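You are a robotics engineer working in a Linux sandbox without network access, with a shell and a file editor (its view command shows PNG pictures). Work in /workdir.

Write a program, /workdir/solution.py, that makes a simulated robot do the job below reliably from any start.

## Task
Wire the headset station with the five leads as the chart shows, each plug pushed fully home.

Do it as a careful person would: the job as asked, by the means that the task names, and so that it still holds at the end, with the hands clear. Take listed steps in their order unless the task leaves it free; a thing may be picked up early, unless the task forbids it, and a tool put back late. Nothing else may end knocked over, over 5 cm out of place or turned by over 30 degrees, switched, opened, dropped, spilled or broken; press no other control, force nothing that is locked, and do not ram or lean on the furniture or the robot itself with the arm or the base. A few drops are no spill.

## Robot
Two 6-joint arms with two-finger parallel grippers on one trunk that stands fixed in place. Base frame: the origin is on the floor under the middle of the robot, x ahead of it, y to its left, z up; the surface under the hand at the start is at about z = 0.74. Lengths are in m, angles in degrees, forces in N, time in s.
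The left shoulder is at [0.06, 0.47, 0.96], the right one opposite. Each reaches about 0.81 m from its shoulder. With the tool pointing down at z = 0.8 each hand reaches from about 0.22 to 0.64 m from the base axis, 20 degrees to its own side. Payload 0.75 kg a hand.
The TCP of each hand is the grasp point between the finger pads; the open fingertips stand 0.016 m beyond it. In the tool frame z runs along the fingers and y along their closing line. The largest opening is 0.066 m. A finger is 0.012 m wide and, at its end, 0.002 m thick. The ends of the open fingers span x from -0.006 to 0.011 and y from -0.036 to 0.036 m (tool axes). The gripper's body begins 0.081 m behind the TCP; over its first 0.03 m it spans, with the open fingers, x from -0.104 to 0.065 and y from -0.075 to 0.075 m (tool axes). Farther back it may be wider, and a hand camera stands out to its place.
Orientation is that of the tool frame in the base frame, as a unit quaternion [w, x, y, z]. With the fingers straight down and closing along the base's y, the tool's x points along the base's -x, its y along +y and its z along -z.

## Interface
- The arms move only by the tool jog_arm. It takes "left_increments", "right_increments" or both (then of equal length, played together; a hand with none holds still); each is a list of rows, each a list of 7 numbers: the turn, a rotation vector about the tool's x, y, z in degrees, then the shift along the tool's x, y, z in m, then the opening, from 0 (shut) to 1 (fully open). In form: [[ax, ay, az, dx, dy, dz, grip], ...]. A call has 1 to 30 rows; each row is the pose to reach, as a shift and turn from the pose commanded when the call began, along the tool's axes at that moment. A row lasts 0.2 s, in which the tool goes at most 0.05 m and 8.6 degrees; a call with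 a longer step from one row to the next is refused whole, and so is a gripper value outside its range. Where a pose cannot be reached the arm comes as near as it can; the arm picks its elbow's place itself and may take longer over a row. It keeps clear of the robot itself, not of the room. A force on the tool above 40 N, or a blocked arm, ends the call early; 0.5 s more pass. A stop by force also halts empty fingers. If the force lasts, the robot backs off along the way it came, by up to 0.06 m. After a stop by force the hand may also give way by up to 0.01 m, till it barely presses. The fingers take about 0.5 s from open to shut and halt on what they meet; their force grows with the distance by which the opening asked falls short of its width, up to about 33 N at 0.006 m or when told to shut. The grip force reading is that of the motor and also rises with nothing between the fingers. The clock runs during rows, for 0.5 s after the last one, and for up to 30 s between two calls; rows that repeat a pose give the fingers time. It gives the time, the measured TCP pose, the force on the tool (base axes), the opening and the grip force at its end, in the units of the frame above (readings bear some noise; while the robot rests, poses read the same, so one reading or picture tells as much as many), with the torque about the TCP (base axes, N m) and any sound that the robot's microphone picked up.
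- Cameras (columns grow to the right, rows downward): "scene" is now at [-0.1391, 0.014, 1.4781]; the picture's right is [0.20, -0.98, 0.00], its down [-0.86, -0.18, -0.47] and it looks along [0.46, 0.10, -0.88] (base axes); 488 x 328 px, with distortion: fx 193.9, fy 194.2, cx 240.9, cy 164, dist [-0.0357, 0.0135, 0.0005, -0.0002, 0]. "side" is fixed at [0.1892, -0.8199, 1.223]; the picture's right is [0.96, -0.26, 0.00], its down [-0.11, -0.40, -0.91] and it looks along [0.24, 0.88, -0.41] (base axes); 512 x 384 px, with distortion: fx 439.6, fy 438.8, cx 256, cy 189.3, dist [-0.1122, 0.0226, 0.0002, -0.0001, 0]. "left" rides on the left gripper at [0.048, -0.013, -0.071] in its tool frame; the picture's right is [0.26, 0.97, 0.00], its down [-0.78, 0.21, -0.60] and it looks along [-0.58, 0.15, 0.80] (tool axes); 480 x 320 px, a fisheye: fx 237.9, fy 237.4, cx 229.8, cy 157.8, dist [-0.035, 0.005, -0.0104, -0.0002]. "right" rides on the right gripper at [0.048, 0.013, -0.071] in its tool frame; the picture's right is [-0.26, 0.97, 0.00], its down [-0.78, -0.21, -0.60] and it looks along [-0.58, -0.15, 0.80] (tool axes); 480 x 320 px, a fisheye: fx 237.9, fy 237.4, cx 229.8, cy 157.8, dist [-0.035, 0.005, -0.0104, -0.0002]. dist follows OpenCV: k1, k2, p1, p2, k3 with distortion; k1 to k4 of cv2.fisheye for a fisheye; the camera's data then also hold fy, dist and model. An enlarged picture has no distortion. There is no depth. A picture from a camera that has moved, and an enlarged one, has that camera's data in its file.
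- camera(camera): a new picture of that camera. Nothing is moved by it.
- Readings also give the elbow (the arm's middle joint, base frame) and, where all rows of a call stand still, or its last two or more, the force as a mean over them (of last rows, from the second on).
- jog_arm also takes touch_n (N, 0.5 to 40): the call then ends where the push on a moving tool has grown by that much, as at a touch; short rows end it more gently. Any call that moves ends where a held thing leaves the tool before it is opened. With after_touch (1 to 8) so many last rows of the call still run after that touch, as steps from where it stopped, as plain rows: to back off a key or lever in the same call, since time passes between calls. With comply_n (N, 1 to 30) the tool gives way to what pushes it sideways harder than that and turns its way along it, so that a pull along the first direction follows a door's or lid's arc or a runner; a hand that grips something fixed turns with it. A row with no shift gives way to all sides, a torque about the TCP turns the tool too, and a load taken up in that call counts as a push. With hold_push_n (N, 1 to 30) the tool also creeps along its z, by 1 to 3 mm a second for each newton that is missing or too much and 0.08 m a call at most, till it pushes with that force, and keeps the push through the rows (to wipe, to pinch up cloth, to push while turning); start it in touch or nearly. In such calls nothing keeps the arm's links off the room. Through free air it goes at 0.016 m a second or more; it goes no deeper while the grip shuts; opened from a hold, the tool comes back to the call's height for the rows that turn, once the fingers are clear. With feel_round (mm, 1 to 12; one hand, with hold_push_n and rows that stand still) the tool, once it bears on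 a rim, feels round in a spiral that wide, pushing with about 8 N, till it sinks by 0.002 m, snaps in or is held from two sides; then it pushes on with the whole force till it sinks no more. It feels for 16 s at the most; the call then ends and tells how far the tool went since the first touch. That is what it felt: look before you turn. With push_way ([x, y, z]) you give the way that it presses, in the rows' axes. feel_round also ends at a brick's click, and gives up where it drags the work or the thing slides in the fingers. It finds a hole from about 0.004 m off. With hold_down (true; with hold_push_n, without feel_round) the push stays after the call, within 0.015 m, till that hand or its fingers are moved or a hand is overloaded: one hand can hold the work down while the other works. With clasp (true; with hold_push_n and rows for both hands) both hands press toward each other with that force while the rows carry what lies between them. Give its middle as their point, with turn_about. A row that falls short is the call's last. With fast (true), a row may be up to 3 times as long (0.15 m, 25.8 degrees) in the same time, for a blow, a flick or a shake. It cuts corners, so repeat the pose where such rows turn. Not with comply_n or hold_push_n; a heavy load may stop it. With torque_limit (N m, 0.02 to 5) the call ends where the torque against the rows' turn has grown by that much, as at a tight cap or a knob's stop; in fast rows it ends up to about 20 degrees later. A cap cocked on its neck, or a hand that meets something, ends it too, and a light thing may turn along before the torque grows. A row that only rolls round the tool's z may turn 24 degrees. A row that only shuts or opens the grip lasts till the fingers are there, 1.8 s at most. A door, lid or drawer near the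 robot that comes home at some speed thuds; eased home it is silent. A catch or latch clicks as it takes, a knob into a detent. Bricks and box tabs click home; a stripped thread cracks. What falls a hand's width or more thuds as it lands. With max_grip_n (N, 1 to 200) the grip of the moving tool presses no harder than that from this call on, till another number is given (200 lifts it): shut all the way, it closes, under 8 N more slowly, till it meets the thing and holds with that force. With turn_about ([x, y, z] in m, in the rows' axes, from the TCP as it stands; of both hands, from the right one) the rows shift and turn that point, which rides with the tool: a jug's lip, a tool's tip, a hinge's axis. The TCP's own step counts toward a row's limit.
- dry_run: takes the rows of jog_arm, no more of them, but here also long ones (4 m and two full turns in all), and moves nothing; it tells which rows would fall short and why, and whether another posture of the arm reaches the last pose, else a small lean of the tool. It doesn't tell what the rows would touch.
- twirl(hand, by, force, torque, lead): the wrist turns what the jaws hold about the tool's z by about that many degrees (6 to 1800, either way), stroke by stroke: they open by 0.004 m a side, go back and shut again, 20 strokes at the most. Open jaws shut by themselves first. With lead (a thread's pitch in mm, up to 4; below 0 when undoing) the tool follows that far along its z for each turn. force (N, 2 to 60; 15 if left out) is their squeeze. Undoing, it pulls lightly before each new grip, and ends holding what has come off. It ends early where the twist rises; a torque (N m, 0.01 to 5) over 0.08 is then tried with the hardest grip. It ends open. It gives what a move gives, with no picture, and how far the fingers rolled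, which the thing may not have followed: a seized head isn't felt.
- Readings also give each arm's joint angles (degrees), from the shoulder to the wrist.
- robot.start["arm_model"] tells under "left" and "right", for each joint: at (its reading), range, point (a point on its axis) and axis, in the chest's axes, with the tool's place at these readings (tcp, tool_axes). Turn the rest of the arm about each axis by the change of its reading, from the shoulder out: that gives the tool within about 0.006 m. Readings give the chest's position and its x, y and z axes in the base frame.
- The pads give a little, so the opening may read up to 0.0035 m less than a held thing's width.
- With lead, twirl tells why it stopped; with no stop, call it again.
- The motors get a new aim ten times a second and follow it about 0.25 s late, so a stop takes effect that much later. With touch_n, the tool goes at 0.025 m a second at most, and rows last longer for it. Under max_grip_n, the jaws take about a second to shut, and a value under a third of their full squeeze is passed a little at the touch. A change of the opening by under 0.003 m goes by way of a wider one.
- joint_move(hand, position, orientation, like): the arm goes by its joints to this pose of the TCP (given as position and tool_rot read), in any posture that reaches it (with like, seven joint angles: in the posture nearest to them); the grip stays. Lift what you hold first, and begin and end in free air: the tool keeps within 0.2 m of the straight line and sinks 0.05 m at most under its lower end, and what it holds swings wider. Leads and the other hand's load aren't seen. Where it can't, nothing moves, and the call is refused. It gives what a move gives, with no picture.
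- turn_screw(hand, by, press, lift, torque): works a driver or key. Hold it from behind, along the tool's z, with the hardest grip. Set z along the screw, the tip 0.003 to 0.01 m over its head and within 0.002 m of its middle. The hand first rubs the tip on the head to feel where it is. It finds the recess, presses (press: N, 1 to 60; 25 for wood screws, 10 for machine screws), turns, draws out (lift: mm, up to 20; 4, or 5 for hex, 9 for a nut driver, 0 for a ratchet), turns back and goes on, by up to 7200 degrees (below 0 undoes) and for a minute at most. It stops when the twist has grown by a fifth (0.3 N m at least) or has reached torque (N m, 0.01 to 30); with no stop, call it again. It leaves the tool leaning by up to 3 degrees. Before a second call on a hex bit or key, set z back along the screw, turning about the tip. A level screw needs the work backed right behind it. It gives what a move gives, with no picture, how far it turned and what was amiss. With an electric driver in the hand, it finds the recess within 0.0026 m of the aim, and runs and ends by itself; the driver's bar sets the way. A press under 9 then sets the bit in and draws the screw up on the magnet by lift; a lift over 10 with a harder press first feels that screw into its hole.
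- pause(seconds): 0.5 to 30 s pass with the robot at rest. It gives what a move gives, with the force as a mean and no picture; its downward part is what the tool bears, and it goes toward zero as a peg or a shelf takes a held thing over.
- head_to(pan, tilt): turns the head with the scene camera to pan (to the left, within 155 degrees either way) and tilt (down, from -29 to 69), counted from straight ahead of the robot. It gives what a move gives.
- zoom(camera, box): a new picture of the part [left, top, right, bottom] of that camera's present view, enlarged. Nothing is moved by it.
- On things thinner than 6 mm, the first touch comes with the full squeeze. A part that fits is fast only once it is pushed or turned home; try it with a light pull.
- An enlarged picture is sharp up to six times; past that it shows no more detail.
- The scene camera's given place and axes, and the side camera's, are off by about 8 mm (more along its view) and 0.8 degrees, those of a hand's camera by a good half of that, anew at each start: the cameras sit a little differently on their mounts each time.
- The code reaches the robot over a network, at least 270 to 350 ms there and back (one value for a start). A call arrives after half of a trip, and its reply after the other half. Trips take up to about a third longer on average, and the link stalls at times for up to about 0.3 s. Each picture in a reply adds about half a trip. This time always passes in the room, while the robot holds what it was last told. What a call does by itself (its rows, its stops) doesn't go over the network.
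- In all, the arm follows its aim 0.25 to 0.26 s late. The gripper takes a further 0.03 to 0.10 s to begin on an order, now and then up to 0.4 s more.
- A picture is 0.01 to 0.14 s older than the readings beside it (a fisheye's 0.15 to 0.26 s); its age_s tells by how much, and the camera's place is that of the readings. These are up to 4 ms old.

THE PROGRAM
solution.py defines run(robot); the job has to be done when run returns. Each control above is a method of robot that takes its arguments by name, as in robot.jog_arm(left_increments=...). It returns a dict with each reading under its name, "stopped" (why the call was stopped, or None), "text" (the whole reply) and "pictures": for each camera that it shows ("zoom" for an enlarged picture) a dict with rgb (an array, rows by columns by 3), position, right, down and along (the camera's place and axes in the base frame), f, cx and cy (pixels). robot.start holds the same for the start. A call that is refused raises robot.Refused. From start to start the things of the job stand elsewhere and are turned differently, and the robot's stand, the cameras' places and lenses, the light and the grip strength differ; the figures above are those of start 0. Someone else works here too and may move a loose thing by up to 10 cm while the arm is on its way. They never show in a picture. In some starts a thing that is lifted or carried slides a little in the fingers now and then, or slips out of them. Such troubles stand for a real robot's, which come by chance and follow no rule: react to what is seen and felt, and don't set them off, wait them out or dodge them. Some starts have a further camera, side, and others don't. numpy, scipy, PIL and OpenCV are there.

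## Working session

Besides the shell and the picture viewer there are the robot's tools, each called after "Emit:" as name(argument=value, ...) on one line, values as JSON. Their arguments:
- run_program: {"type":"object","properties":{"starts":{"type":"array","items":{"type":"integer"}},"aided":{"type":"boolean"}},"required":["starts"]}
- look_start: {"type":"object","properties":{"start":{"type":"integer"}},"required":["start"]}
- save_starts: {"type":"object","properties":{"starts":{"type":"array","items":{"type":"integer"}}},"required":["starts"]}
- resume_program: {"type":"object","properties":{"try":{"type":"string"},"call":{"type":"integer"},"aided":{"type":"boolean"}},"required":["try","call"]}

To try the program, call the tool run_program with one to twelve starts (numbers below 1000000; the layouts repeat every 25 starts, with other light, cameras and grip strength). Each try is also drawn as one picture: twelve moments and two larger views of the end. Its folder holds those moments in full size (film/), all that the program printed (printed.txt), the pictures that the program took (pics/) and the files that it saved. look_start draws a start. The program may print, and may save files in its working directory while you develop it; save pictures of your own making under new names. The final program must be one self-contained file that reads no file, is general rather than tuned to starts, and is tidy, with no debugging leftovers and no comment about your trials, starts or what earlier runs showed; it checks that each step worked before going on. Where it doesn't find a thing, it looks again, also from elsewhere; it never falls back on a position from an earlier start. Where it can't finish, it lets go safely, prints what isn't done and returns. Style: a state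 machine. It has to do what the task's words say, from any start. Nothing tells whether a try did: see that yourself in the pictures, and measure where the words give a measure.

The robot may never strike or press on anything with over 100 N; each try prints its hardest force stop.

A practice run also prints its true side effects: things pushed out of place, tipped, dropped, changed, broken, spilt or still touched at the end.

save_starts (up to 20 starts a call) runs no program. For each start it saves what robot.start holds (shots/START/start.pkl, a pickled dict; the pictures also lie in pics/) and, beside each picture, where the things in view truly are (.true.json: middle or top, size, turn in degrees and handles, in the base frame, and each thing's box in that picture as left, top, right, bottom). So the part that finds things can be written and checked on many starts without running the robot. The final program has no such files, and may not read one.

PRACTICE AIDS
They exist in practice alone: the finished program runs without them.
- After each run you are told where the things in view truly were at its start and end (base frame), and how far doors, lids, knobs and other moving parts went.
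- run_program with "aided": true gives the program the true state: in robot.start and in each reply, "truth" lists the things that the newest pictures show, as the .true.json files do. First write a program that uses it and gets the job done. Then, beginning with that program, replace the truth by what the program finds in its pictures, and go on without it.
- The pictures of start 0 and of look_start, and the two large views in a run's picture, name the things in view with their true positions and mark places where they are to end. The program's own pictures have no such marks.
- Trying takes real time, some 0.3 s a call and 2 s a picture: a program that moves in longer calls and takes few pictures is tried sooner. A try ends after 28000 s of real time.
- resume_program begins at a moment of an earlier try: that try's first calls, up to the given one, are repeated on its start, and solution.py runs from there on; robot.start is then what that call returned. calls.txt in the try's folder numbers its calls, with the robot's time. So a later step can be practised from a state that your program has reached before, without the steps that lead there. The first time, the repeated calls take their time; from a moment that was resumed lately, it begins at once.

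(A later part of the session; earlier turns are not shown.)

```bash
cd /workdir; cp -r src tmp/src_031; wc -l src/*.py; ls runs | tail -12
```

```text
    17 src/00_head.py
    82 src/10_geometry.py
    78 src/15_kinematics.py
   186 src/20_view.py
    19 src/25_glyphs.py
   175 src/30_faces.py
    39 src/35_hand.py
   130 src/40_plugs.py
   110 src/42_station.py
   217 src/45_table.py
    99 src/47_leads.py
   142 src/50_arm.py
    67 src/55_cameras.py
   194 src/60_plan.py
   587 src/70_wiring.py
     2 src/90_run.py
  2144 total
030_start2
030_start23
030_start24
030_start27
030_start48
031_start27
031_start36
031_start49
031_start52
031_start73
031_start77
031_start98
```

```bash
cd /workdir; cat src/00_head.py src/10_geometry.py src/15_kinematics.py src/20_view.py src/25_glyphs.py
```

```text
import contextlib
import functools
import itertools
import math
import re
from collections import Counter
from dataclasses import dataclass, replace

import cv2
import numpy as np
from scipy import sparse
from scipy.spatial.transform import Rotation

MM = 0.001
EDGE_NOISE = 2.0      # pixels; generous, as neighbouring edge points err together
FAINT = 2.6           # levels a pixel; a weaker edge may be the picture's grain

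# ---------------------------------------------------------------------------------------------
# Poses: 4 x 4 matrices, lengths in metres
# ---------------------------------------------------------------------------------------------

def pose(position=(0, 0, 0), rotation=np.eye(3)):
    """One pose, or an array of them."""
    matrix = np.zeros(np.broadcast_shapes(np.shape(position)[:-1], np.shape(rotation)[:-2]) + (4, 4))
    matrix[..., :3, :3], matrix[..., :3, 3], matrix[..., 3, 3] = rotation, position, 1
    return matrix


def turn(axes, *degrees):
    """A rotation about the named axes, each turned along with those before it; or an array of them."""
    matrix = np.eye(3)
    for axis, angle in zip(axes, map(np.radians, degrees)):
        still, a, b = {"x": (0, 1, 2), "y": (1, 2, 0), "z": (2, 0, 1)}[axis]
        single = np.zeros(np.shape(angle) + (3, 3))
        single[..., still, still] = 1
        single[..., a, a] = single[..., b, b] = np.cos(angle)
        single[..., a, b], single[..., b, a] = -np.sin(angle), np.sin(angle)
        matrix = matrix @ single
    return matrix


def ahead(millimetres):
    return pose([millimetres * MM, 0, 0])


def up(millimetres):
    return pose([0, 0, millimetres * MM])


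def inverse(matrix):
    return pose(-matrix[:3, :3].T @ matrix[:3, 3], matrix[:3, :3].T)


def apply(matrix, points):
    if matrix.ndim == 3:
        return points @ matrix[:, :3, :3].transpose(0, 2, 1) + matrix[:, None, :3, 3]
    return np.asarray(points, float) @ matrix[:3, :3].T + matrix[:3, 3]


def step_of(matrix):
    """A pose as six numbers: its shift, then its rotation vector in radians."""
    return np.concatenate([matrix[:3, 3], Rotation.from_matrix(matrix[:3, :3]).as_rotvec()])


def pose_of(step):
    return pose(step[:3], Rotation.from_rotvec(step[3:]).as_matrix())


def unit(vectors):
    vectors = np.asarray(vectors, float)
    return vectors / np.maximum(np.linalg.norm(vectors, axis=-1, keepdims=True), 1e-12)


def heading(matrix):
    """The direction of a pose's x axis seen from above, in degrees."""
    return math.degrees(math.atan2(matrix[1, 0], matrix[0, 0]))


def levelled(matrix):
    return pose(matrix[:3, 3], turn("z", heading(matrix)))


def distance(one, other):
    return float(np.linalg.norm(one[:3, 3] - other[:3, 3]))


def box(xs, ys, zs):
    return np.array(list(itertools.product(xs, ys, zs)), float)


def wrapped(degrees):
    return (degrees + 180.0) % 360.0 - 180.0


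def spread(millimetres, degrees):
    """Standard deviations of a pose step, from shifts in mm and turns in degrees."""
    return np.concatenate([np.broadcast_to(millimetres, 3) * MM, np.radians(np.broadcast_to(degrees, 3))])


# ---------------------------------------------------------------------------------------------
# The arms' kinematics. Joints, in degrees: base, shoulder, elbow, forearm roll, wrist, wrist roll
# ---------------------------------------------------------------------------------------------

SIDE = {"left": 1, "right": -1}
UPPER_ARM, FOREARM, HAND_LENGTH = np.array([0.06, 0.0, 0.30]), 0.30, 0.1995
LOWEST, HIGHEST = np.array([-120, -60, 25, -150, 9, -170]), np.array([120, 69.5, 165, 150, 122, 170])
EASY_ROOM = np.array([20, 16, 20, 80, 24, 30])
TOOL_AXES = np.array([[0, 0, 1], [0, 1, 0], [-1, 0, 0]], float)


def shoulder(side):
    return np.array([0.06, 0.47 * SIDE[side], 0.96])


def forward(side, joints):
    sign = SIDE[side]
    upper = pose(shoulder(side), turn("zy", -sign * joints[0], joints[1]))
    lower = upper @ pose(UPPER_ARM, turn("y", joints[2] - 90))
    wrist = lower @ pose([FOREARM, 0, 0], turn("xyx", -sign * joints[3], joints[4], -sign * joints[5]))
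    return wrist @ pose([HAND_LENGTH, 0, 0], TOOL_AXES)


def backward(side, tool):
    """The joints for a tool pose, or an array of them, with the elbow up and the wrist bent down."""
    def slope(rise, run):
        return np.degrees(np.arctan2(rise, run))

    def corner(a, b, opposite):
        return np.degrees(np.arccos(np.clip((a * a + b * b - opposite ** 2) / (2 * a * b), -1, 1)))

    x, y, z = np.moveaxis(tool[..., :3, 3] - HAND_LENGTH * tool[..., :3, 2] - shoulder(side), -1, 0)
    upper, span, offset = np.linalg.norm(UPPER_ARM), np.sqrt(x * x + y * y + z * z), slope(*UPPER_ARM[::2])
    base = slope(y, x)
    lift = slope(np.hypot(x, y), z) - corner(upper, span, FOREARM) - offset
    elbow = 180 - corner(upper, FOREARM, span) + offset
    rest = turn("yz", 90 - lift - elbow, -base) @ tool[..., :3, :3] @ TOOL_AXES.T
    bend = np.degrees(np.arccos(np.clip(rest[..., 0, 0], -1, 1)))
    roll, spin = slope(rest[..., 1, 0], -rest[..., 2, 0]), slope(rest[..., 0, 1], rest[..., 0, 2])
    return np.stack([-SIDE[side] * base, lift, elbow, -SIDE[side] * roll, bend, -SIDE[side] * spin], axis=-1)


def strain(side, tool):
    """0 for an easy posture; it grows near a joint's limit or a straight wrist, and is infinite beyond."""
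    joints = backward(side, tool)
    room = np.minimum(joints - LOWEST, HIGHEST - joints)
    return np.where(room > 0, np.clip(1 - room / EASY_ROOM, 0, 1) ** 2, np.inf).sum(axis=-1)


def jacobian(side, joints):
    """How the TCP shifts (m) and turns (rad) in the base frame, per degree of each joint."""
    here, columns = forward(side, joints), []
    for change in np.eye(6) * 0.01:
        there = forward(side, joints + change)
        columns.append(step_of(pose(there[:3, 3] - here[:3, 3], there[:3, :3] @ here[:3, :3].T)) / 0.01)
    return np.array(columns).T


def line(start, end, shift=0.03, degrees=6.0):
    """Poses from start, left out, to end, in steps no longer than those given."""
    whole = step_of(inverse(start) @ end)
    count = math.ceil(max(np.linalg.norm(whole[:3]) / shift, math.degrees(np.linalg.norm(whole[3:])) / degrees, 1))
    return [start @ pose_of(whole * k / count) for k in range(1, count + 1)]


def sweep(side, start, end, shift):
    """Like a line, but the tool turns as the joints take it: the wrist neither straightens nor wraps."""
    first, last = backward(side, start), backward(side, end)
    count = math.ceil(max(distance(start, end) / shift, np.abs(last - first).max() / 7.5, 1))
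    return [pose(start[:3, 3] + share * (end - start)[:3, 3], forward(side, first + share * (last - first))[:3, :3])
            for share in np.arange(1, count + 1) / count]


def aim(position, yaw=0.0, tilt=0.0):
    """A tool pose: fingers down, leaning ahead by tilt, closing across the direction yaw."""
    return pose(position, turn("zy", yaw, -tilt) @ np.diag([-1.0, 1.0, -1.0]))


# ---------------------------------------------------------------------------------------------
# Pictures, and fitting a model's edges to them
# ---------------------------------------------------------------------------------------------

class View:
    """An enlarged picture. Points are given to it in its own frame: right, down, along."""

    def __init__(self, picture):
        self.rgb = np.asarray(picture["rgb"], np.float32)
        self.f, self.centre = float(picture["f"]), np.array([picture["cx"], picture["cy"]], float)
        u, _, vt = np.linalg.svd(np.array([picture["right"], picture["down"], picture["along"]], float).T)
        self.pose = pose(picture["position"], u @ vt)
        self.height, self.width = self.rgb.shape[:2]
        self.smooth = cv2.GaussianBlur(self.rgb, (0, 0), 0.9)
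        self.grey = self.smooth.mean(axis=2)
        self.hidden = np.zeros((self.height, self.width), np.uint8)

    def project(self, points):
        return self.f * points[..., :2] / np.maximum(points[..., 2:], 1e-3) + self.centre

    def ray(self, pixels):
        flat = (np.asarray(pixels, float) - self.centre) / self.f
        return np.concatenate([flat, np.ones(flat.shape[:-1] + (1,))], axis=-1)

    def pixels_of(self, points):
        """Where points of the base frame appear."""
        return self.project(apply(inverse(self.pose), points))

    def on_level(self, height, pixels=None):
        """The points of the base frame that pixels show on a level plane; by default, of all pixels."""
        if pixels is None:
            pixels = np.stack(np.meshgrid(np.arange(self.width), np.arange(self.height)), axis=-1)
        rays = self.ray(pixels) @ self.pose[:3, :3].T
        return self.pose[:3, 3] + rays * (height - self.pose[2, 3]) / np.minimum(rays[..., 2:], -1e-3)

    def hull(self, points):
        """The indices of those points that make their outline."""
        return cv2.convexHull(self.project(points).astype(np.float32), returnPoints=False)[:, 0]

    def covered(self, solids, margin=0):
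        """A mask of what the convex solids cover, widened by a margin in pixels."""
        mask = np.zeros_like(self.hidden)
        for points in solids:
            corners = np.round(np.clip(self.project(points)[self.hull(points)], -2e4, 2e4)).astype(np.int32)
            cv2.fillConvexPoly(mask, corners, 1)
            if margin >= 1:
                cv2.polylines(mask, [corners], True, 1, int(2 * margin))
        return mask

    @contextlib.contextmanager
    def hiding(self, solids, margin):
        """For a while, what these solids cover is left out of every fit."""
        before, self.hidden = self.hidden, self.hidden | self.covered(solids, margin)
        yield
        self.hidden = before

    def visible(self, pixels, hidden=None):
        hidden = self.hidden if hidden is None else hidden
        u, v = np.round(np.clip(pixels, -1e4, 1e4)).astype(int).reshape(-1, 2).T
        inside = (u >= 3) & (v >= 3) & (u < self.width - 3) & (v < self.height - 3)
        inside[inside] = hidden[v[inside], u[inside]] == 0
        return inside.reshape(pixels.shape[:-1])


def sample(image, pixels):
    grid = np.asarray(pixels, np.float32)
    return cv2.remap(image, grid[..., 0], grid[..., 1], cv2.INTER_LINEAR, borderMode=cv2.BORDER_REPLICATE)


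@dataclass
class Edges:
    """Points on a model's edges, each with the edge's direction and a direction across it."""
    points: np.ndarray
    along: np.ndarray
    across: np.ndarray
    sign: np.ndarray      # 1 or -1: the picture's value rises or falls across the edge; 0: either
    weight: np.ndarray

    def only(self, keep):
        return Edges(*(part[keep] for part in vars(self).values()))

    @staticmethod
    def join(parts):
        return Edges(*(np.concatenate(column) for column in zip(*(vars(part).values() for part in parts))))

    @staticmethod
    def around(corners, spacing, across, sign, weight=1.0):
        """The edges of a closed polygon; across(points, along) tells the way across each."""
        sides = np.roll(corners, -1, axis=0) - corners
        ends = np.cumsum(np.linalg.norm(sides, axis=1))
        marks = np.arange(spacing / 2, max(ends[-1], spacing), spacing)
        side = np.minimum(np.searchsorted(ends, marks), len(ends) - 1)
        along = unit(sides[side])
        points = corners[side] + sides[side] - along * (ends[side] - marks)[:, None]
        ones = np.ones(len(points))
        return Edges(points, along, across(points, along), sign * ones, weight * ones)


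@dataclass
class Fit:
    pose: np.ndarray      # the model in the view's frame
    share: float          # of the edge points in view, the share that lies on an edge
    count: int            # how many those are
    sigma: np.ndarray     # how well the picture alone fixes the pose
    contrast: float = 0.0     # of the edges, in levels a pixel


def seek_edges(view, image, placed, edges, reach):
    """Looks across each edge for the picture's own. Returns pixels, normals, offsets and contrasts."""
    points = apply(placed, edges.points)
    pixels = view.project(points)
    tangent = unit(view.project(points + 1e-4 * edges.along @ placed[:3, :3].T) - pixels)
    normal = tangent[:, ::-1] * [1, -1]
    side = view.project(points + 1e-4 * edges.across @ placed[:3, :3].T) - pixels
    normal *= np.where((normal * side).sum(axis=1) < 0, -1, 1)[:, None]
    steps = np.arange(-math.ceil(reach) - 2, math.ceil(reach) + 3)
    line = pixels[:, None] + steps[None, :, None] * normal[:, None]
    profile = sum(sample(image, line + shift * tangent[:, None]) for shift in (-2, 0, 2)) / 3
    slope = (profile[:, 2:] - profile[:, :-2]) / 2
    if slope.ndim == 3:
        signed = slope[..., 0] * edges.sign[:, None]
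        either = np.linalg.norm(slope, axis=2)
        slope = np.where(edges.sign[:, None] == 0, either, np.where(signed > 0, either, 0))
    else:
        slope = np.where(edges.sign[:, None] == 0, np.abs(slope), slope * edges.sign[:, None])
    before, here, after, offsets = slope[:, :-2], slope[:, 1:-1], slope[:, 2:], steps[2:-2]
    peaks = (here >= before) & (here > after) & view.visible(line[:, 2:-2])
    score = np.where(peaks, np.maximum(here, 0), 0) * np.exp(-0.5 * (offsets / (0.7 * reach)) ** 2)
    rows, best = np.arange(len(score)), score.argmax(axis=1)
    before, here, after = before[rows, best], here[rows, best], after[rows, best]
    fine = 0.5 * (before - after) / np.minimum(before - 2 * here + after, -1e-6)
    return pixels, normal, offsets[best] + np.clip(fine, -1, 1), np.where(score[rows, best] > 0, here, 0)


def fit_edges(view, image, model, start, expected, sigma, reaches):
    """Moves a model from a start onto the picture's edges, drawn toward an expected pose.

    model(pose) gives its Edges; sigma is the doubt of the expected pose in the model's own axes;
    reaches are how far to look in each round, in metres at the model.
    """
    placed, fit = start, Fit(start, 0.0, 0, np.full(6, np.inf))
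    for reach in reaches:
        edges = model(placed)
        edges = edges.only(view.visible(view.project(apply(placed, edges.points))))
        if len(edges.points) < 12:
            return Fit(placed, 0.0, 0, np.full(6, np.inf))
        scale = view.f / np.median(apply(placed, edges.points)[:, 2])
        reach = max(reach * scale, 2.5)
        pixels, normal, offset, contrast = seek_edges(view, image, placed, edges, reach)
        targets = pixels + normal * offset[:, None]
        typical = max(np.percentile(contrast, 70), 1.0)
        trust = edges.weight * np.clip(contrast / (0.4 * typical), 0, 1) ** 2
        for tolerance in (0.6 * reach, 0.35 * reach, 0.25 * reach):
            points = apply(placed, edges.points)
            error = ((targets - view.project(points)) * normal).sum(axis=1)
            weight = trust / (1 + (error / max(tolerance, 0.7)) ** 2) ** 2
            depth = points[:, 2:]
            pull = view.f / depth * np.hstack([normal, -(normal * points[:, :2]).sum(axis=1, keepdims=True) / depth])
            pull = pull @ placed[:3, :3]
            jacobian = np.hstack([pull, np.cross(edges.points, pull)])
            information = jacobian.T @ (jacobian * weight[:, None]) / EDGE_NOISE ** 2
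            drift = step_of(inverse(expected) @ placed)
            gradient = jacobian.T @ (weight * error) / EDGE_NOISE ** 2 - drift / sigma ** 2
            placed = placed @ pose_of(np.linalg.solve(information + np.diag(sigma ** -2.0), gradient))
        error = ((targets - view.project(apply(placed, edges.points))) * normal).sum(axis=1)
        good = (np.abs(error) < max(1.2, 0.15 * MM * scale)) & (contrast > 0.2 * typical)
        covariance = np.linalg.inv(information + np.diag(spread(1000, 180) ** -2.0))
        share = float(np.average(good, weights=edges.weight))
        fit = Fit(placed, share, int(good.sum()), np.sqrt(np.diag(covariance)), float(np.median(contrast)))
    return fit


def outline(view, placed, solid, hidden, sign, weight=1.0, spacing=3.0):
    """The edges of a convex solid's outline, about every so many pixels, where no mask hides them."""
    seen = apply(placed, solid)
    order = view.hull(seen)
    eye, middle = inverse(placed)[:3, 3], solid.mean(axis=0)

    def outward(points, along):
        across = unit(np.cross(points - eye, along))
        return across * np.sign(((points - middle) * across).sum(axis=1, keepdims=True))

    edges = Edges.around(solid[order], spacing * np.median(seen[:, 2]) / view.f, outward, sign, weight)
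    return edges.only(view.visible(view.project(apply(placed, edges.points)), hidden))


# The capitals of the socket labels: their advance and outlines, in hundredths of their height.
GLYPHS = {
    "A": (105, "101,0 80,0 72,26 33,26 25,0 4,0 40,100 65,100 | 52,85 38,41 67,41"),
    "B": (105, "91,9 79,3 68,0 10,0 10,100 64,100 78,96 87,90 92,81 91,67 85,58 74,53 88,48 97,38 98,22 | 71,67 71,77 65,83 31,84 31,60 61,60 66,62 | 76,36 72,41 66,43 31,44 31,16 60,16 70,18 77,25"),
    "C": (105, "68,0 45,-1 31,4 19,12 9,29 6,50 9,72 19,88 34,98 56,101 78,98 92,88 100,74 81,69 78,75 70,82 63,84 52,85 38,80 30,68 27,55 28,39 33,27 41,19 53,15 65,16 76,22 83,34 101,27 89,10 81,4"),
    "D": (105, "85,87 95,72 99,51 96,33 88,16 76,6 60,1 10,0 10,100 58,99 73,95 | 62,81 49,84 31,84 31,16 58,17 66,21 73,31 77,43 77,62 71,73"),
    "E": (97, "10,0 10,100 88,100 88,84 31,84 31,59 84,59 84,43 31,43 31,16 91,16 91,0"),
    "I": (40, "10,0 10,100 31,100 31,0"),
    "L": (89, "84,0 10,0 10,100 31,100 31,16 84,16"),
    "N": (105, "95,0 71,0 27,77 28,0 10,0 10,100 34,100 78,22 77,100 95,100"),
    "O": (113, "107,50 103,29 93,13 77,2 56,-1 35,2 19,12 9,29 6,50 9,72 19,88 35,98 56,101 78,98 94,88 104,72 | 81,71 71,81 60,85 44,83 35,76 29,65 27,46 30,33 37,22 47,16 60,15 69,17 78,24 83,32 85,46 85,62"),
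    "P": (97, "82,92 90,82 92,72 91,59 85,48 77,40 66,36 31,35 31,0 10,0 10,100 63,99 74,97 | 68,78 64,82 57,84 31,84 31,51 55,51 65,55 71,64"),
    "S": (97, "83,8 67,1 39,-1 21,4 9,14 4,26 24,29 31,19 46,14 62,16 68,19 71,24 70,32 64,38 27,48 14,58 10,66 9,77 11,85 19,94 32,100 53,101 71,98 83,90 89,76 68,74 62,83 48,87 34,84 30,80 29,75 31,69 36,65 72,55 86,46 90,37 91,25 89,16"),
    "T": (89, "87,100 87,84 55,84 55,0 34,0 34,84 2,84 2,100"),
    "U": (105, "23,6 13,17 9,29 9,100 30,100 30,31 33,25 38,18 52,15 66,19 72,25 74,32 75,100 96,100 96,34 89,15 78,4 61,-1 37,0"),
    "V": (97, "59,0 38,0 1,100 23,100 49,17 74,100 96,100"),
}
```

```bash
cd /workdir; cat src/30_faces.py src/35_hand.py src/40_plugs.py
```

```text
# ---------------------------------------------------------------------------------------------
# The devices. A device's frame lies in the middle of its front, level with its sockets:
# x points into the device, y to the left, z up.
# ---------------------------------------------------------------------------------------------

TABLE = 0.74
SOCKET_HEIGHT = 0.028


@dataclass(frozen=True)
class Port:
    """A socket and the label over it, in mm."""
    label: str
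    y: float
    hole: tuple           # width and height; a round one has its diameter alone
    text: tuple           # the label's shift to the left, its base line, and its letters' scales


@dataclass(frozen=True)
class Device:
    name: str
    size: tuple           # depth, width, height in mm
    ink: int              # 1: light print on a dark case; -1: dark print
    ports: tuple

    def port(self, label):
        return next(port for port in self.ports if port.label == label)


DEVICES = {device.name: device for device in (
    Device("charger", (80, 81, 51), -1, (Port("INPUT", 0, (9.44, 3.45), (0.05, 11.26, 7.58, 7.05)),)),
    Device("power supply", (96, 105, 53), 1, (Port("USB", 25.9, (13.08, 5.46), (0.24, 11.3, 7.55, 7.51)),
                                              Port("DC", -25.9, (6.27,), (0.24, 11.3, 7.63, 7.53)))),
    Device("link unit", (84, 146, 51), 1, (Port("DC", 49.8, (6.27,), (0.27, 11.24, 7.57, 7.23)),
                                           Port("VIDEO", 0, (14.99, 5.46), (0.13, 11.24, 7.57, 7.23)),
                                           Port("USB", -49.8, (13.08, 5.46), (0.04, 11.24, 7.57, 7.23)))),
    Device("mini computer", (120, 156, 57), -1, (Port("USB", 51.8, (13.12, 5.56), (0.23, 11.29, 7.54, 7.5)),
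                                                 Port("VIDEO", 0, (15.04, 5.56), (0.06, 11.29, 7.54, 7.5)),
                                                 Port("LAN", -51.8, (12.89, 8.81), (0.14, 11.11, 7.78, 7.71)))),
    Device("router", (76, 86, 51), -1, (Port("LAN", 0, (12.79, 8.86), (0.12, 11.11, 7.64, 7.23)),)),
)}


def lettering(text):
    """A label's outlines, centred and of height 1, each running anticlockwise round its ink."""
    outlines, pen = [], 0
    for letter in text:
        advance, shapes = GLYPHS[letter]
        for index, shape in enumerate(shapes.split("|")):
            corners = np.array([point.split(",") for point in shape.split()], np.float32)
            anticlockwise = cv2.contourArea(corners, oriented=True) > 0
            outlines.append((corners if anticlockwise == (index == 0) else corners[::-1]) + [pen, 0])
        pen += advance
    return [(corners - [pen / 2, 0]) / 100 for corners in outlines]


@functools.cache
def face_shapes(device):
    """What is drawn on a front: polygons (to the right and up, in mm), each with 1 if light or -1 if dark."""
    shapes = []
    for port in device.ports:
        shift, base, *scales = port.text
        shapes += [(corners * scales + [-port.y - shift, base], device.ink) for corners in lettering(port.label)]
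        if len(port.hole) == 2:
            hole = np.array([[-1, -1], [1, -1], [1, 1], [-1, 1]]) * np.array(port.hole) / 2
        else:
            hole = ring(port.hole[0] / 2, 24)
        shapes.append((hole + [-port.y, 0], -1))
    return shapes


def ring(radius, count):
    angles = np.arange(count) * 2 * np.pi / count
    return radius * np.stack([np.cos(angles), np.sin(angles)], axis=1)


def on_face(points):
    """Points of a front's drawing in its device's frame."""
    return np.stack([0 * points[..., 0], -points[..., 0], points[..., 1]], axis=-1) * MM


@functools.cache
def face_edges(device):
    return Edges.join([Edges.around(on_face(corners), 0.5 * MM, lambda _, along: np.cross([-1, 0, 0], along), sign)
                       for corners, sign in face_shapes(device)])


def band(image, fine):
    return cv2.GaussianBlur(image, (0, 0), fine) - cv2.GaussianBlur(image, (0, 0), 2.7 * fine)


@functools.lru_cache(maxsize=400)
def face_pattern(device, port, density, roll):
    """The drawing round a port as a picture with so many pixels a mm; also the port's place in it."""
    half, above, below = (round(density * length) + 12 for length in (74, 22, 8))
    pattern = np.zeros((above + below, 2 * half), np.float32)
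    for sign in (1, -1):
        outlines = [((corners + [port.y, 0]) @ turn("z", roll)[:2, :2].T * [density, -density] + [half, above]) * 16
                    for corners, shade in face_shapes(device) if shade == sign and abs(corners[0, 0] + port.y) < 74]
        layer = np.zeros(pattern.shape, np.uint8)
        cv2.fillPoly(layer, [np.round(corners).astype(np.int32) for corners in outlines], 255, cv2.LINE_AA, 4)
        pattern += layer / 255 * sign
    return band(pattern, 1.3), (half, above)


def search_face(view, device, port, expected, slack, sizes, rolls):
    """The likeliest poses of a front whose port appears within slack of where it is expected."""
    density = 2.0
    at_port = expected @ pose([0, port.y * MM, 0])
    reach = round(slack / MM * density)
    half, above, below = (round(density * max(sizes) * length) + 13 + reach for length in (74, 22, 8))
    grid = np.stack(np.meshgrid(np.arange(-half, half), np.arange(above, -below, -1)), axis=-1) / density
    pixels = view.project(apply(at_port, on_face(grid)))
    seen = view.visible(pixels).astype(np.float32)
    shrink = view.f / at_port[2, 3] * MM / density
    detail = band(sample(cv2.GaussianBlur(view.grey, (0, 0), 0.4 * shrink), pixels), 1.3)
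    detail *= cv2.erode(seen, np.ones((5, 5))) / np.sqrt(cv2.GaussianBlur(detail ** 2 * seen, (0, 0), 7) + 2)
    found = []
    for size, roll in itertools.product(sizes, rolls):
        pattern, (u, v) = face_pattern(device, port, round(density * size, 3), roll)
        window = np.s_[above - v - reach:above - v + reach + pattern.shape[0],
                       half - u - reach:half - u + reach + pattern.shape[1]]
        score = cv2.matchTemplate(detail[window], pattern, cv2.TM_CCORR)
        score /= size * np.sqrt(cv2.matchTemplate(seen[window], pattern ** 2, cv2.TM_CCORR).clip(0) + 4)
        _, best, _, (right, down) = cv2.minMaxLoc(score)
        place = apply(at_port, on_face(np.array([right - reach, reach - down]) / density)) / size
        found.append((best, pose(place, at_port[:3, :3] @ turn("x", -roll)) @ pose([0, -port.y * MM, 0])))
    return [placed for _, placed in sorted(found, key=lambda item: -item[0])[:3]]


def fit_round_port(view, device, port, starts, expected, sigma):
    """The best fit of a front's drawing from several starts; its doubt is that at the port."""
    at_port, whole = pose([0, port.y * MM, 0]), face_edges(device)
    edges = Edges(whole.points - at_port[:3, 3], whole.along, whole.across, whole.sign, whole.weight)
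    reaches = np.array([1.5, 1.2, 1.0, 0.8, 0.6, 0.5, 0.4]) * MM
    fits = [fit_edges(view, view.grey, lambda _: edges, start @ at_port, expected @ at_port, sigma, reaches)
            for start in starts]
    fit = max(fits, key=lambda fit: fit.count * fit.share)
    return replace(fit, pose=fit.pose @ inverse(at_port))


def fit_face(view, device, port, expected, sure):
    """The pose of a device's front in a view, or None. Sure: it was measured before."""
    if sure:
        starts = search_face(view, device, port, expected, 14 * MM, (0.92, 0.96, 1.0, 1.04, 1.08), (0,))
    else:
        starts = search_face(view, device, port, expected, 40 * MM, np.exp(np.arange(-6, 7) * 0.045), (-6, -2, 2, 6))
    fit = fit_round_port(view, device, port, starts, expected, spread(8, 2.5) if sure else spread(25, 5))
    return fit if fit.share > 0.55 and fit.count >= 100 else None


def fit_port(view, device, port, expected):
    """The place of a socket in a view that shows only a strip of the front; or None."""
    for slack in (4, 12):
        starts = [expected, *search_face(view, device, port, expected, slack * MM, (1.0,), (0,))]
        fit = fit_round_port(view, device, port, starts, expected, spread(0.4 * slack, 0.5))
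        if fit.share > 0.65 and fit.count >= 45:
            return apply(fit.pose, [0, port.y * MM, 0])
    return None


def hole_shows(view, device, port, front):
    """Whether a socket's hole is in plain sight, with no plug in it."""
    edges = face_edges(device)
    edges = edges.only(np.linalg.norm(edges.points - [0, port.y * MM, 0], axis=1) < 9 * MM)
    _, _, offset, contrast = seek_edges(view, view.grey, front, edges, 4)
    return np.mean((np.abs(offset) < 1.5) & (contrast > FAINT)) > 0.5


def port_marks(port):
    """The part of a front, from a socket's middle, that its hole, its rim and its label take."""
    half_width, half_height = port.hole[0] / 2 + 2, port.hole[-1] / 2 + 2
    return np.vstack([box([0], (-half_width, half_width), [-half_height]), box([0], (-17, 17), (10, 20))]) * MM


# ---------------------------------------------------------------------------------------------
# The fingers as their camera sees them: convex solids in the tool frame, in mm, shut
# ---------------------------------------------------------------------------------------------

FULL_OPENING = 0.066
FINGER = np.array([[4.9, -0.2, 16], [-4.9, -0.2, 16], [4.9, 1.2, 16], [-4.9, 1.2, 16],
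                   [16.1, 5.7, -40], [-25.1, 5.5, -40], [16.7, 26, -40], [-25.1, 26, -40]])
KNUCKLE = np.array([[x, y, z] for y in (8.2, 29) for x, z in
                    ((15.5, -37), (21, -43), (24.5, -47), (26.3, -50.5), (26, -54), (21, -59), (-31, -59), (-25, -40))])
KNUCKLE_BASE = np.array(list(itertools.product((-31, 20), (9, 40), (-57, -70))))


def fingers(width, parts=(FINGER, KNUCKLE, KNUCKLE_BASE)):
    return [(part * MM + [0, width / 2, 0]) * [1, side, 1] for part in parts for side in (-1, 1)]


def fit_mount(view, told, width):
    """Where a hand's camera truly sits in the tool frame, from its view of the open fingers; or None."""
    shade = 60 * np.log(view.grey + 10)

    def model(placed):
        hidden = view.covered([apply(placed, part) for part in fingers(width, (KNUCKLE, KNUCKLE_BASE))], 12)
        return Edges.join([outline(view, placed, finger, hidden, 1) for finger in fingers(width, (FINGER,))])

    def agreement(placed):
        edges = model(placed)
        _, _, offset, contrast = seek_edges(view, shade, placed, edges, 8)
        return np.sum(np.minimum(contrast, 8) * np.exp(-(offset / 6) ** 2)) / (len(offset) + 30)

    expected, shifts = inverse(told), np.arange(-5, 6) * 2.2 * MM
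    reaches = np.array([3, 2.5, 2, 1.5, 1, 0.7, 0.5]) * MM
    fits = []
    for depth in np.arange(-3, 4) * 4 * MM:
        start = max((pose([x, y, depth]) @ expected for x in shifts for y in shifts), key=agreement)
        fits.append(fit_edges(view, shade, model, start, expected, spread(8, 0.5), reaches))
    fit = max(fits, key=lambda fit: fit.count * fit.share ** 2)
    return inverse(fit.pose) if fit.share > 0.8 and fit.count > 120 else None


# ---------------------------------------------------------------------------------------------
# The plugs. A plug's frame lies in the middle of its body's front: x along the tip, y to the left
# ---------------------------------------------------------------------------------------------

BOOT = (9.0, 4.0, 2.8)    # the sleeve behind a plug: its length and its two radii, in mm


@dataclass(frozen=True)
class Plug:
    name: str
    body: tuple           # length, width, height in mm
    tip: tuple
    round: bool = False
    tipped: bool = False

    def shapes(self):
        """Itself and, unless it is round, what it is when it lies on its side."""
        on_side = [(length, height, width) for length, width, height in (self.body, self.tip)]
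        return [self] if self.round else [self, Plug(self.name, *on_side, tipped=True)]


@dataclass
class Lying:
    """A loose plug: its shape as it lies, its pose in the base frame, and how well it was made out."""
    shape: Plug
    pose: np.ndarray
    score: float

    @property
    def middle(self):
        return apply(self.pose, [-self.shape.body[0] / 2 * MM, 0, 0])

    def apart(self, other):
        return float(np.linalg.norm((self.middle - other.middle)[:2]))

    def overlaps(self, other):
        along, across, _ = apply(inverse(self.pose), other.middle) / MM
        length, width = self.shape.body[0], (self.shape.body[1] + other.shape.body[1]) / 2
        return abs(along + length / 2) < 0.8 * length and abs(across) < 0.75 * width


USB_A = Plug("USB-A", (32.1, 18, 9.8), (9, 12, 4.5))
USB_C = Plug("USB-C", (28, 13.6, 8.8), (7, 8.3, 2.6))
HDMI = Plug("HDMI", (32.4, 21, 11.2), (8.6, 14, 4.5))
RJ45 = Plug("RJ45", (27.9, 14.4, 12.8), (12.6, 11.7, 8))
BARREL = Plug("barrel", (30, 11.8, 11.8), (9, 5.5, 5.5), True)
STRETCH = Plug("stretch of a lead", (20, 4.4, 4.4), (2, 4, 4), True)


def lathed(profile):
    return np.vstack([np.insert(ring(radius, 24), 0, x, axis=1) for x, radius in profile]) * MM


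@functools.cache
def plug_solids(plug):
    """A plug's body, tip and boot as convex solids."""
    length, width, _ = plug.body
    boot = lathed([(-length, BOOT[1]), (-length - BOOT[0], BOOT[2])])
    if plug.round:
        body = lathed([(x, width / 2 - inset) for depth, inset in ((0, 1.1), (0.33, 0.33), (1.1, 0))
                       for x in (-depth, depth - length)])
        tip = lathed([(0, plug.tip[1] / 2), (plug.tip[0] - 1.5, plug.tip[1] / 2), (plug.tip[0], plug.tip[1] / 2 - 1)])
        return body, tip, boot
    radius, corners = 1.7, np.array(list(itertools.product((-1, 1), repeat=3)))
    octant = unit([point for point in itertools.product((0, 0.4, 1), repeat=3) if max(point) == 1])
    body = np.vstack([corner * (np.array(plug.body) / 2 - radius + radius * octant) for corner in corners])
    tip = np.array([[x, y * (plug.tip[1] / 2 - inset), z * (plug.tip[2] / 2 - inset)] for _, y, z in corners[:4]
                    for x, inset in ((0, 0), (plug.tip[0] - 1.8, 0), (plug.tip[0], 0.9))])
    return (body - [length / 2, 0, 0]) * MM, tip * MM, boot


@functools.cache
def plug_with_lead(plug):
    """The same, and the room in which the first stretch of its lead may lie."""
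    end = -plug.body[0] - BOOT[0]
    return *plug_solids(plug), lathed([(end + 1, 3.2), (end - 8, 4), (end - 22, 5.5)])


def plug_edges(view, plug, placed):
    body, tip, boot, lead = plug_with_lead(plug)
    behind_boot = view.covered([apply(placed, boot)], 3)
    on_body = view.covered([apply(placed, body)], 3)
    return Edges.join([outline(view, placed, body, view.hidden | behind_boot, 0),
                       outline(view, placed, tip, view.hidden | on_body, 0, 0.3),
                       outline(view, placed, boot, view.hidden | on_body | view.covered([apply(placed, lead)]), 0)])


def fit_plug(view, plug, start, expected, sigma, reach=3):
    """A plug's pose in a view, from a start within about reach mm of it."""
    middle = ahead(-plug.body[0] / 2)

    def model(placed):
        edges = plug_edges(view, plug, placed @ inverse(middle))
        edges.points = edges.points - middle[:3, 3]
        return edges

    reaches = np.array([reach, reach, 0.7 * reach, 1.5, 1.2, 0.9, 0.7, 0.5]) * MM
    fit = fit_edges(view, view.smooth, model, start @ middle, expected @ middle, sigma, reaches)
    return replace(fit, pose=fit.pose @ inverse(middle))


def best_fit(fits):
    return max(fits, key=lambda fit: fit.count * fit.share ** 2)


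def squared(held):
    """A plug's pose in the tool frame once the pads have centred it and turned it square."""
    along = unit(held[:3, 0] * [1, 0, 1])
    return pose(held[:3, 3] * [1, 0, 1], np.stack([along, [0, 1, 0], np.cross(along, [0, 1, 0])], axis=1))


def fit_held(view, plug, tool, held):
    """The pose in a view of a plug between the fingers, where it may have slid or swivelled; or None."""
    expected, sigma = tool @ squared(held), spread([3, 0.6, 2], [1, 6, 1])
    fit = fit_plug(view, plug, tool @ held, expected, sigma, 2)
    if fit.share < 0.85:
        middle = ahead(-plug.body[0] / 2)
        starts = [expected @ middle @ pose([x * MM, 0, z * MM], turn("y", pitch)) @ inverse(middle)
                  for x, z in ((0, 0), (4, 0), (-4, 0), (0, -3)) for pitch in (-12, 0, 12)]
        fit = best_fit([fit] + [fit_plug(view, plug, start, expected, 1.5 * sigma) for start in starts])
    return fit if fit.share > 0.6 and fit.count > 40 else None


def seated_gap(view, plug, home):
    """By how many mm a plug in a socket falls short of the front; None if no plug can be made out there."""
    starts = [home @ pose([-gap * MM, 0, 0], turn("z", yaw)) for gap in np.arange(0, plug.tip[0], 3) for yaw in (-7, 0, 7)]
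    fit = best_fit(fit_plug(view, plug, start, start, spread([5, 1, 0.7], [2, 3, 3]), 2) for start in starts)
    return -(inverse(home) @ fit.pose)[0, 3] / MM if fit.share > 0.6 and fit.count > 40 and fit.contrast > FAINT else None
```

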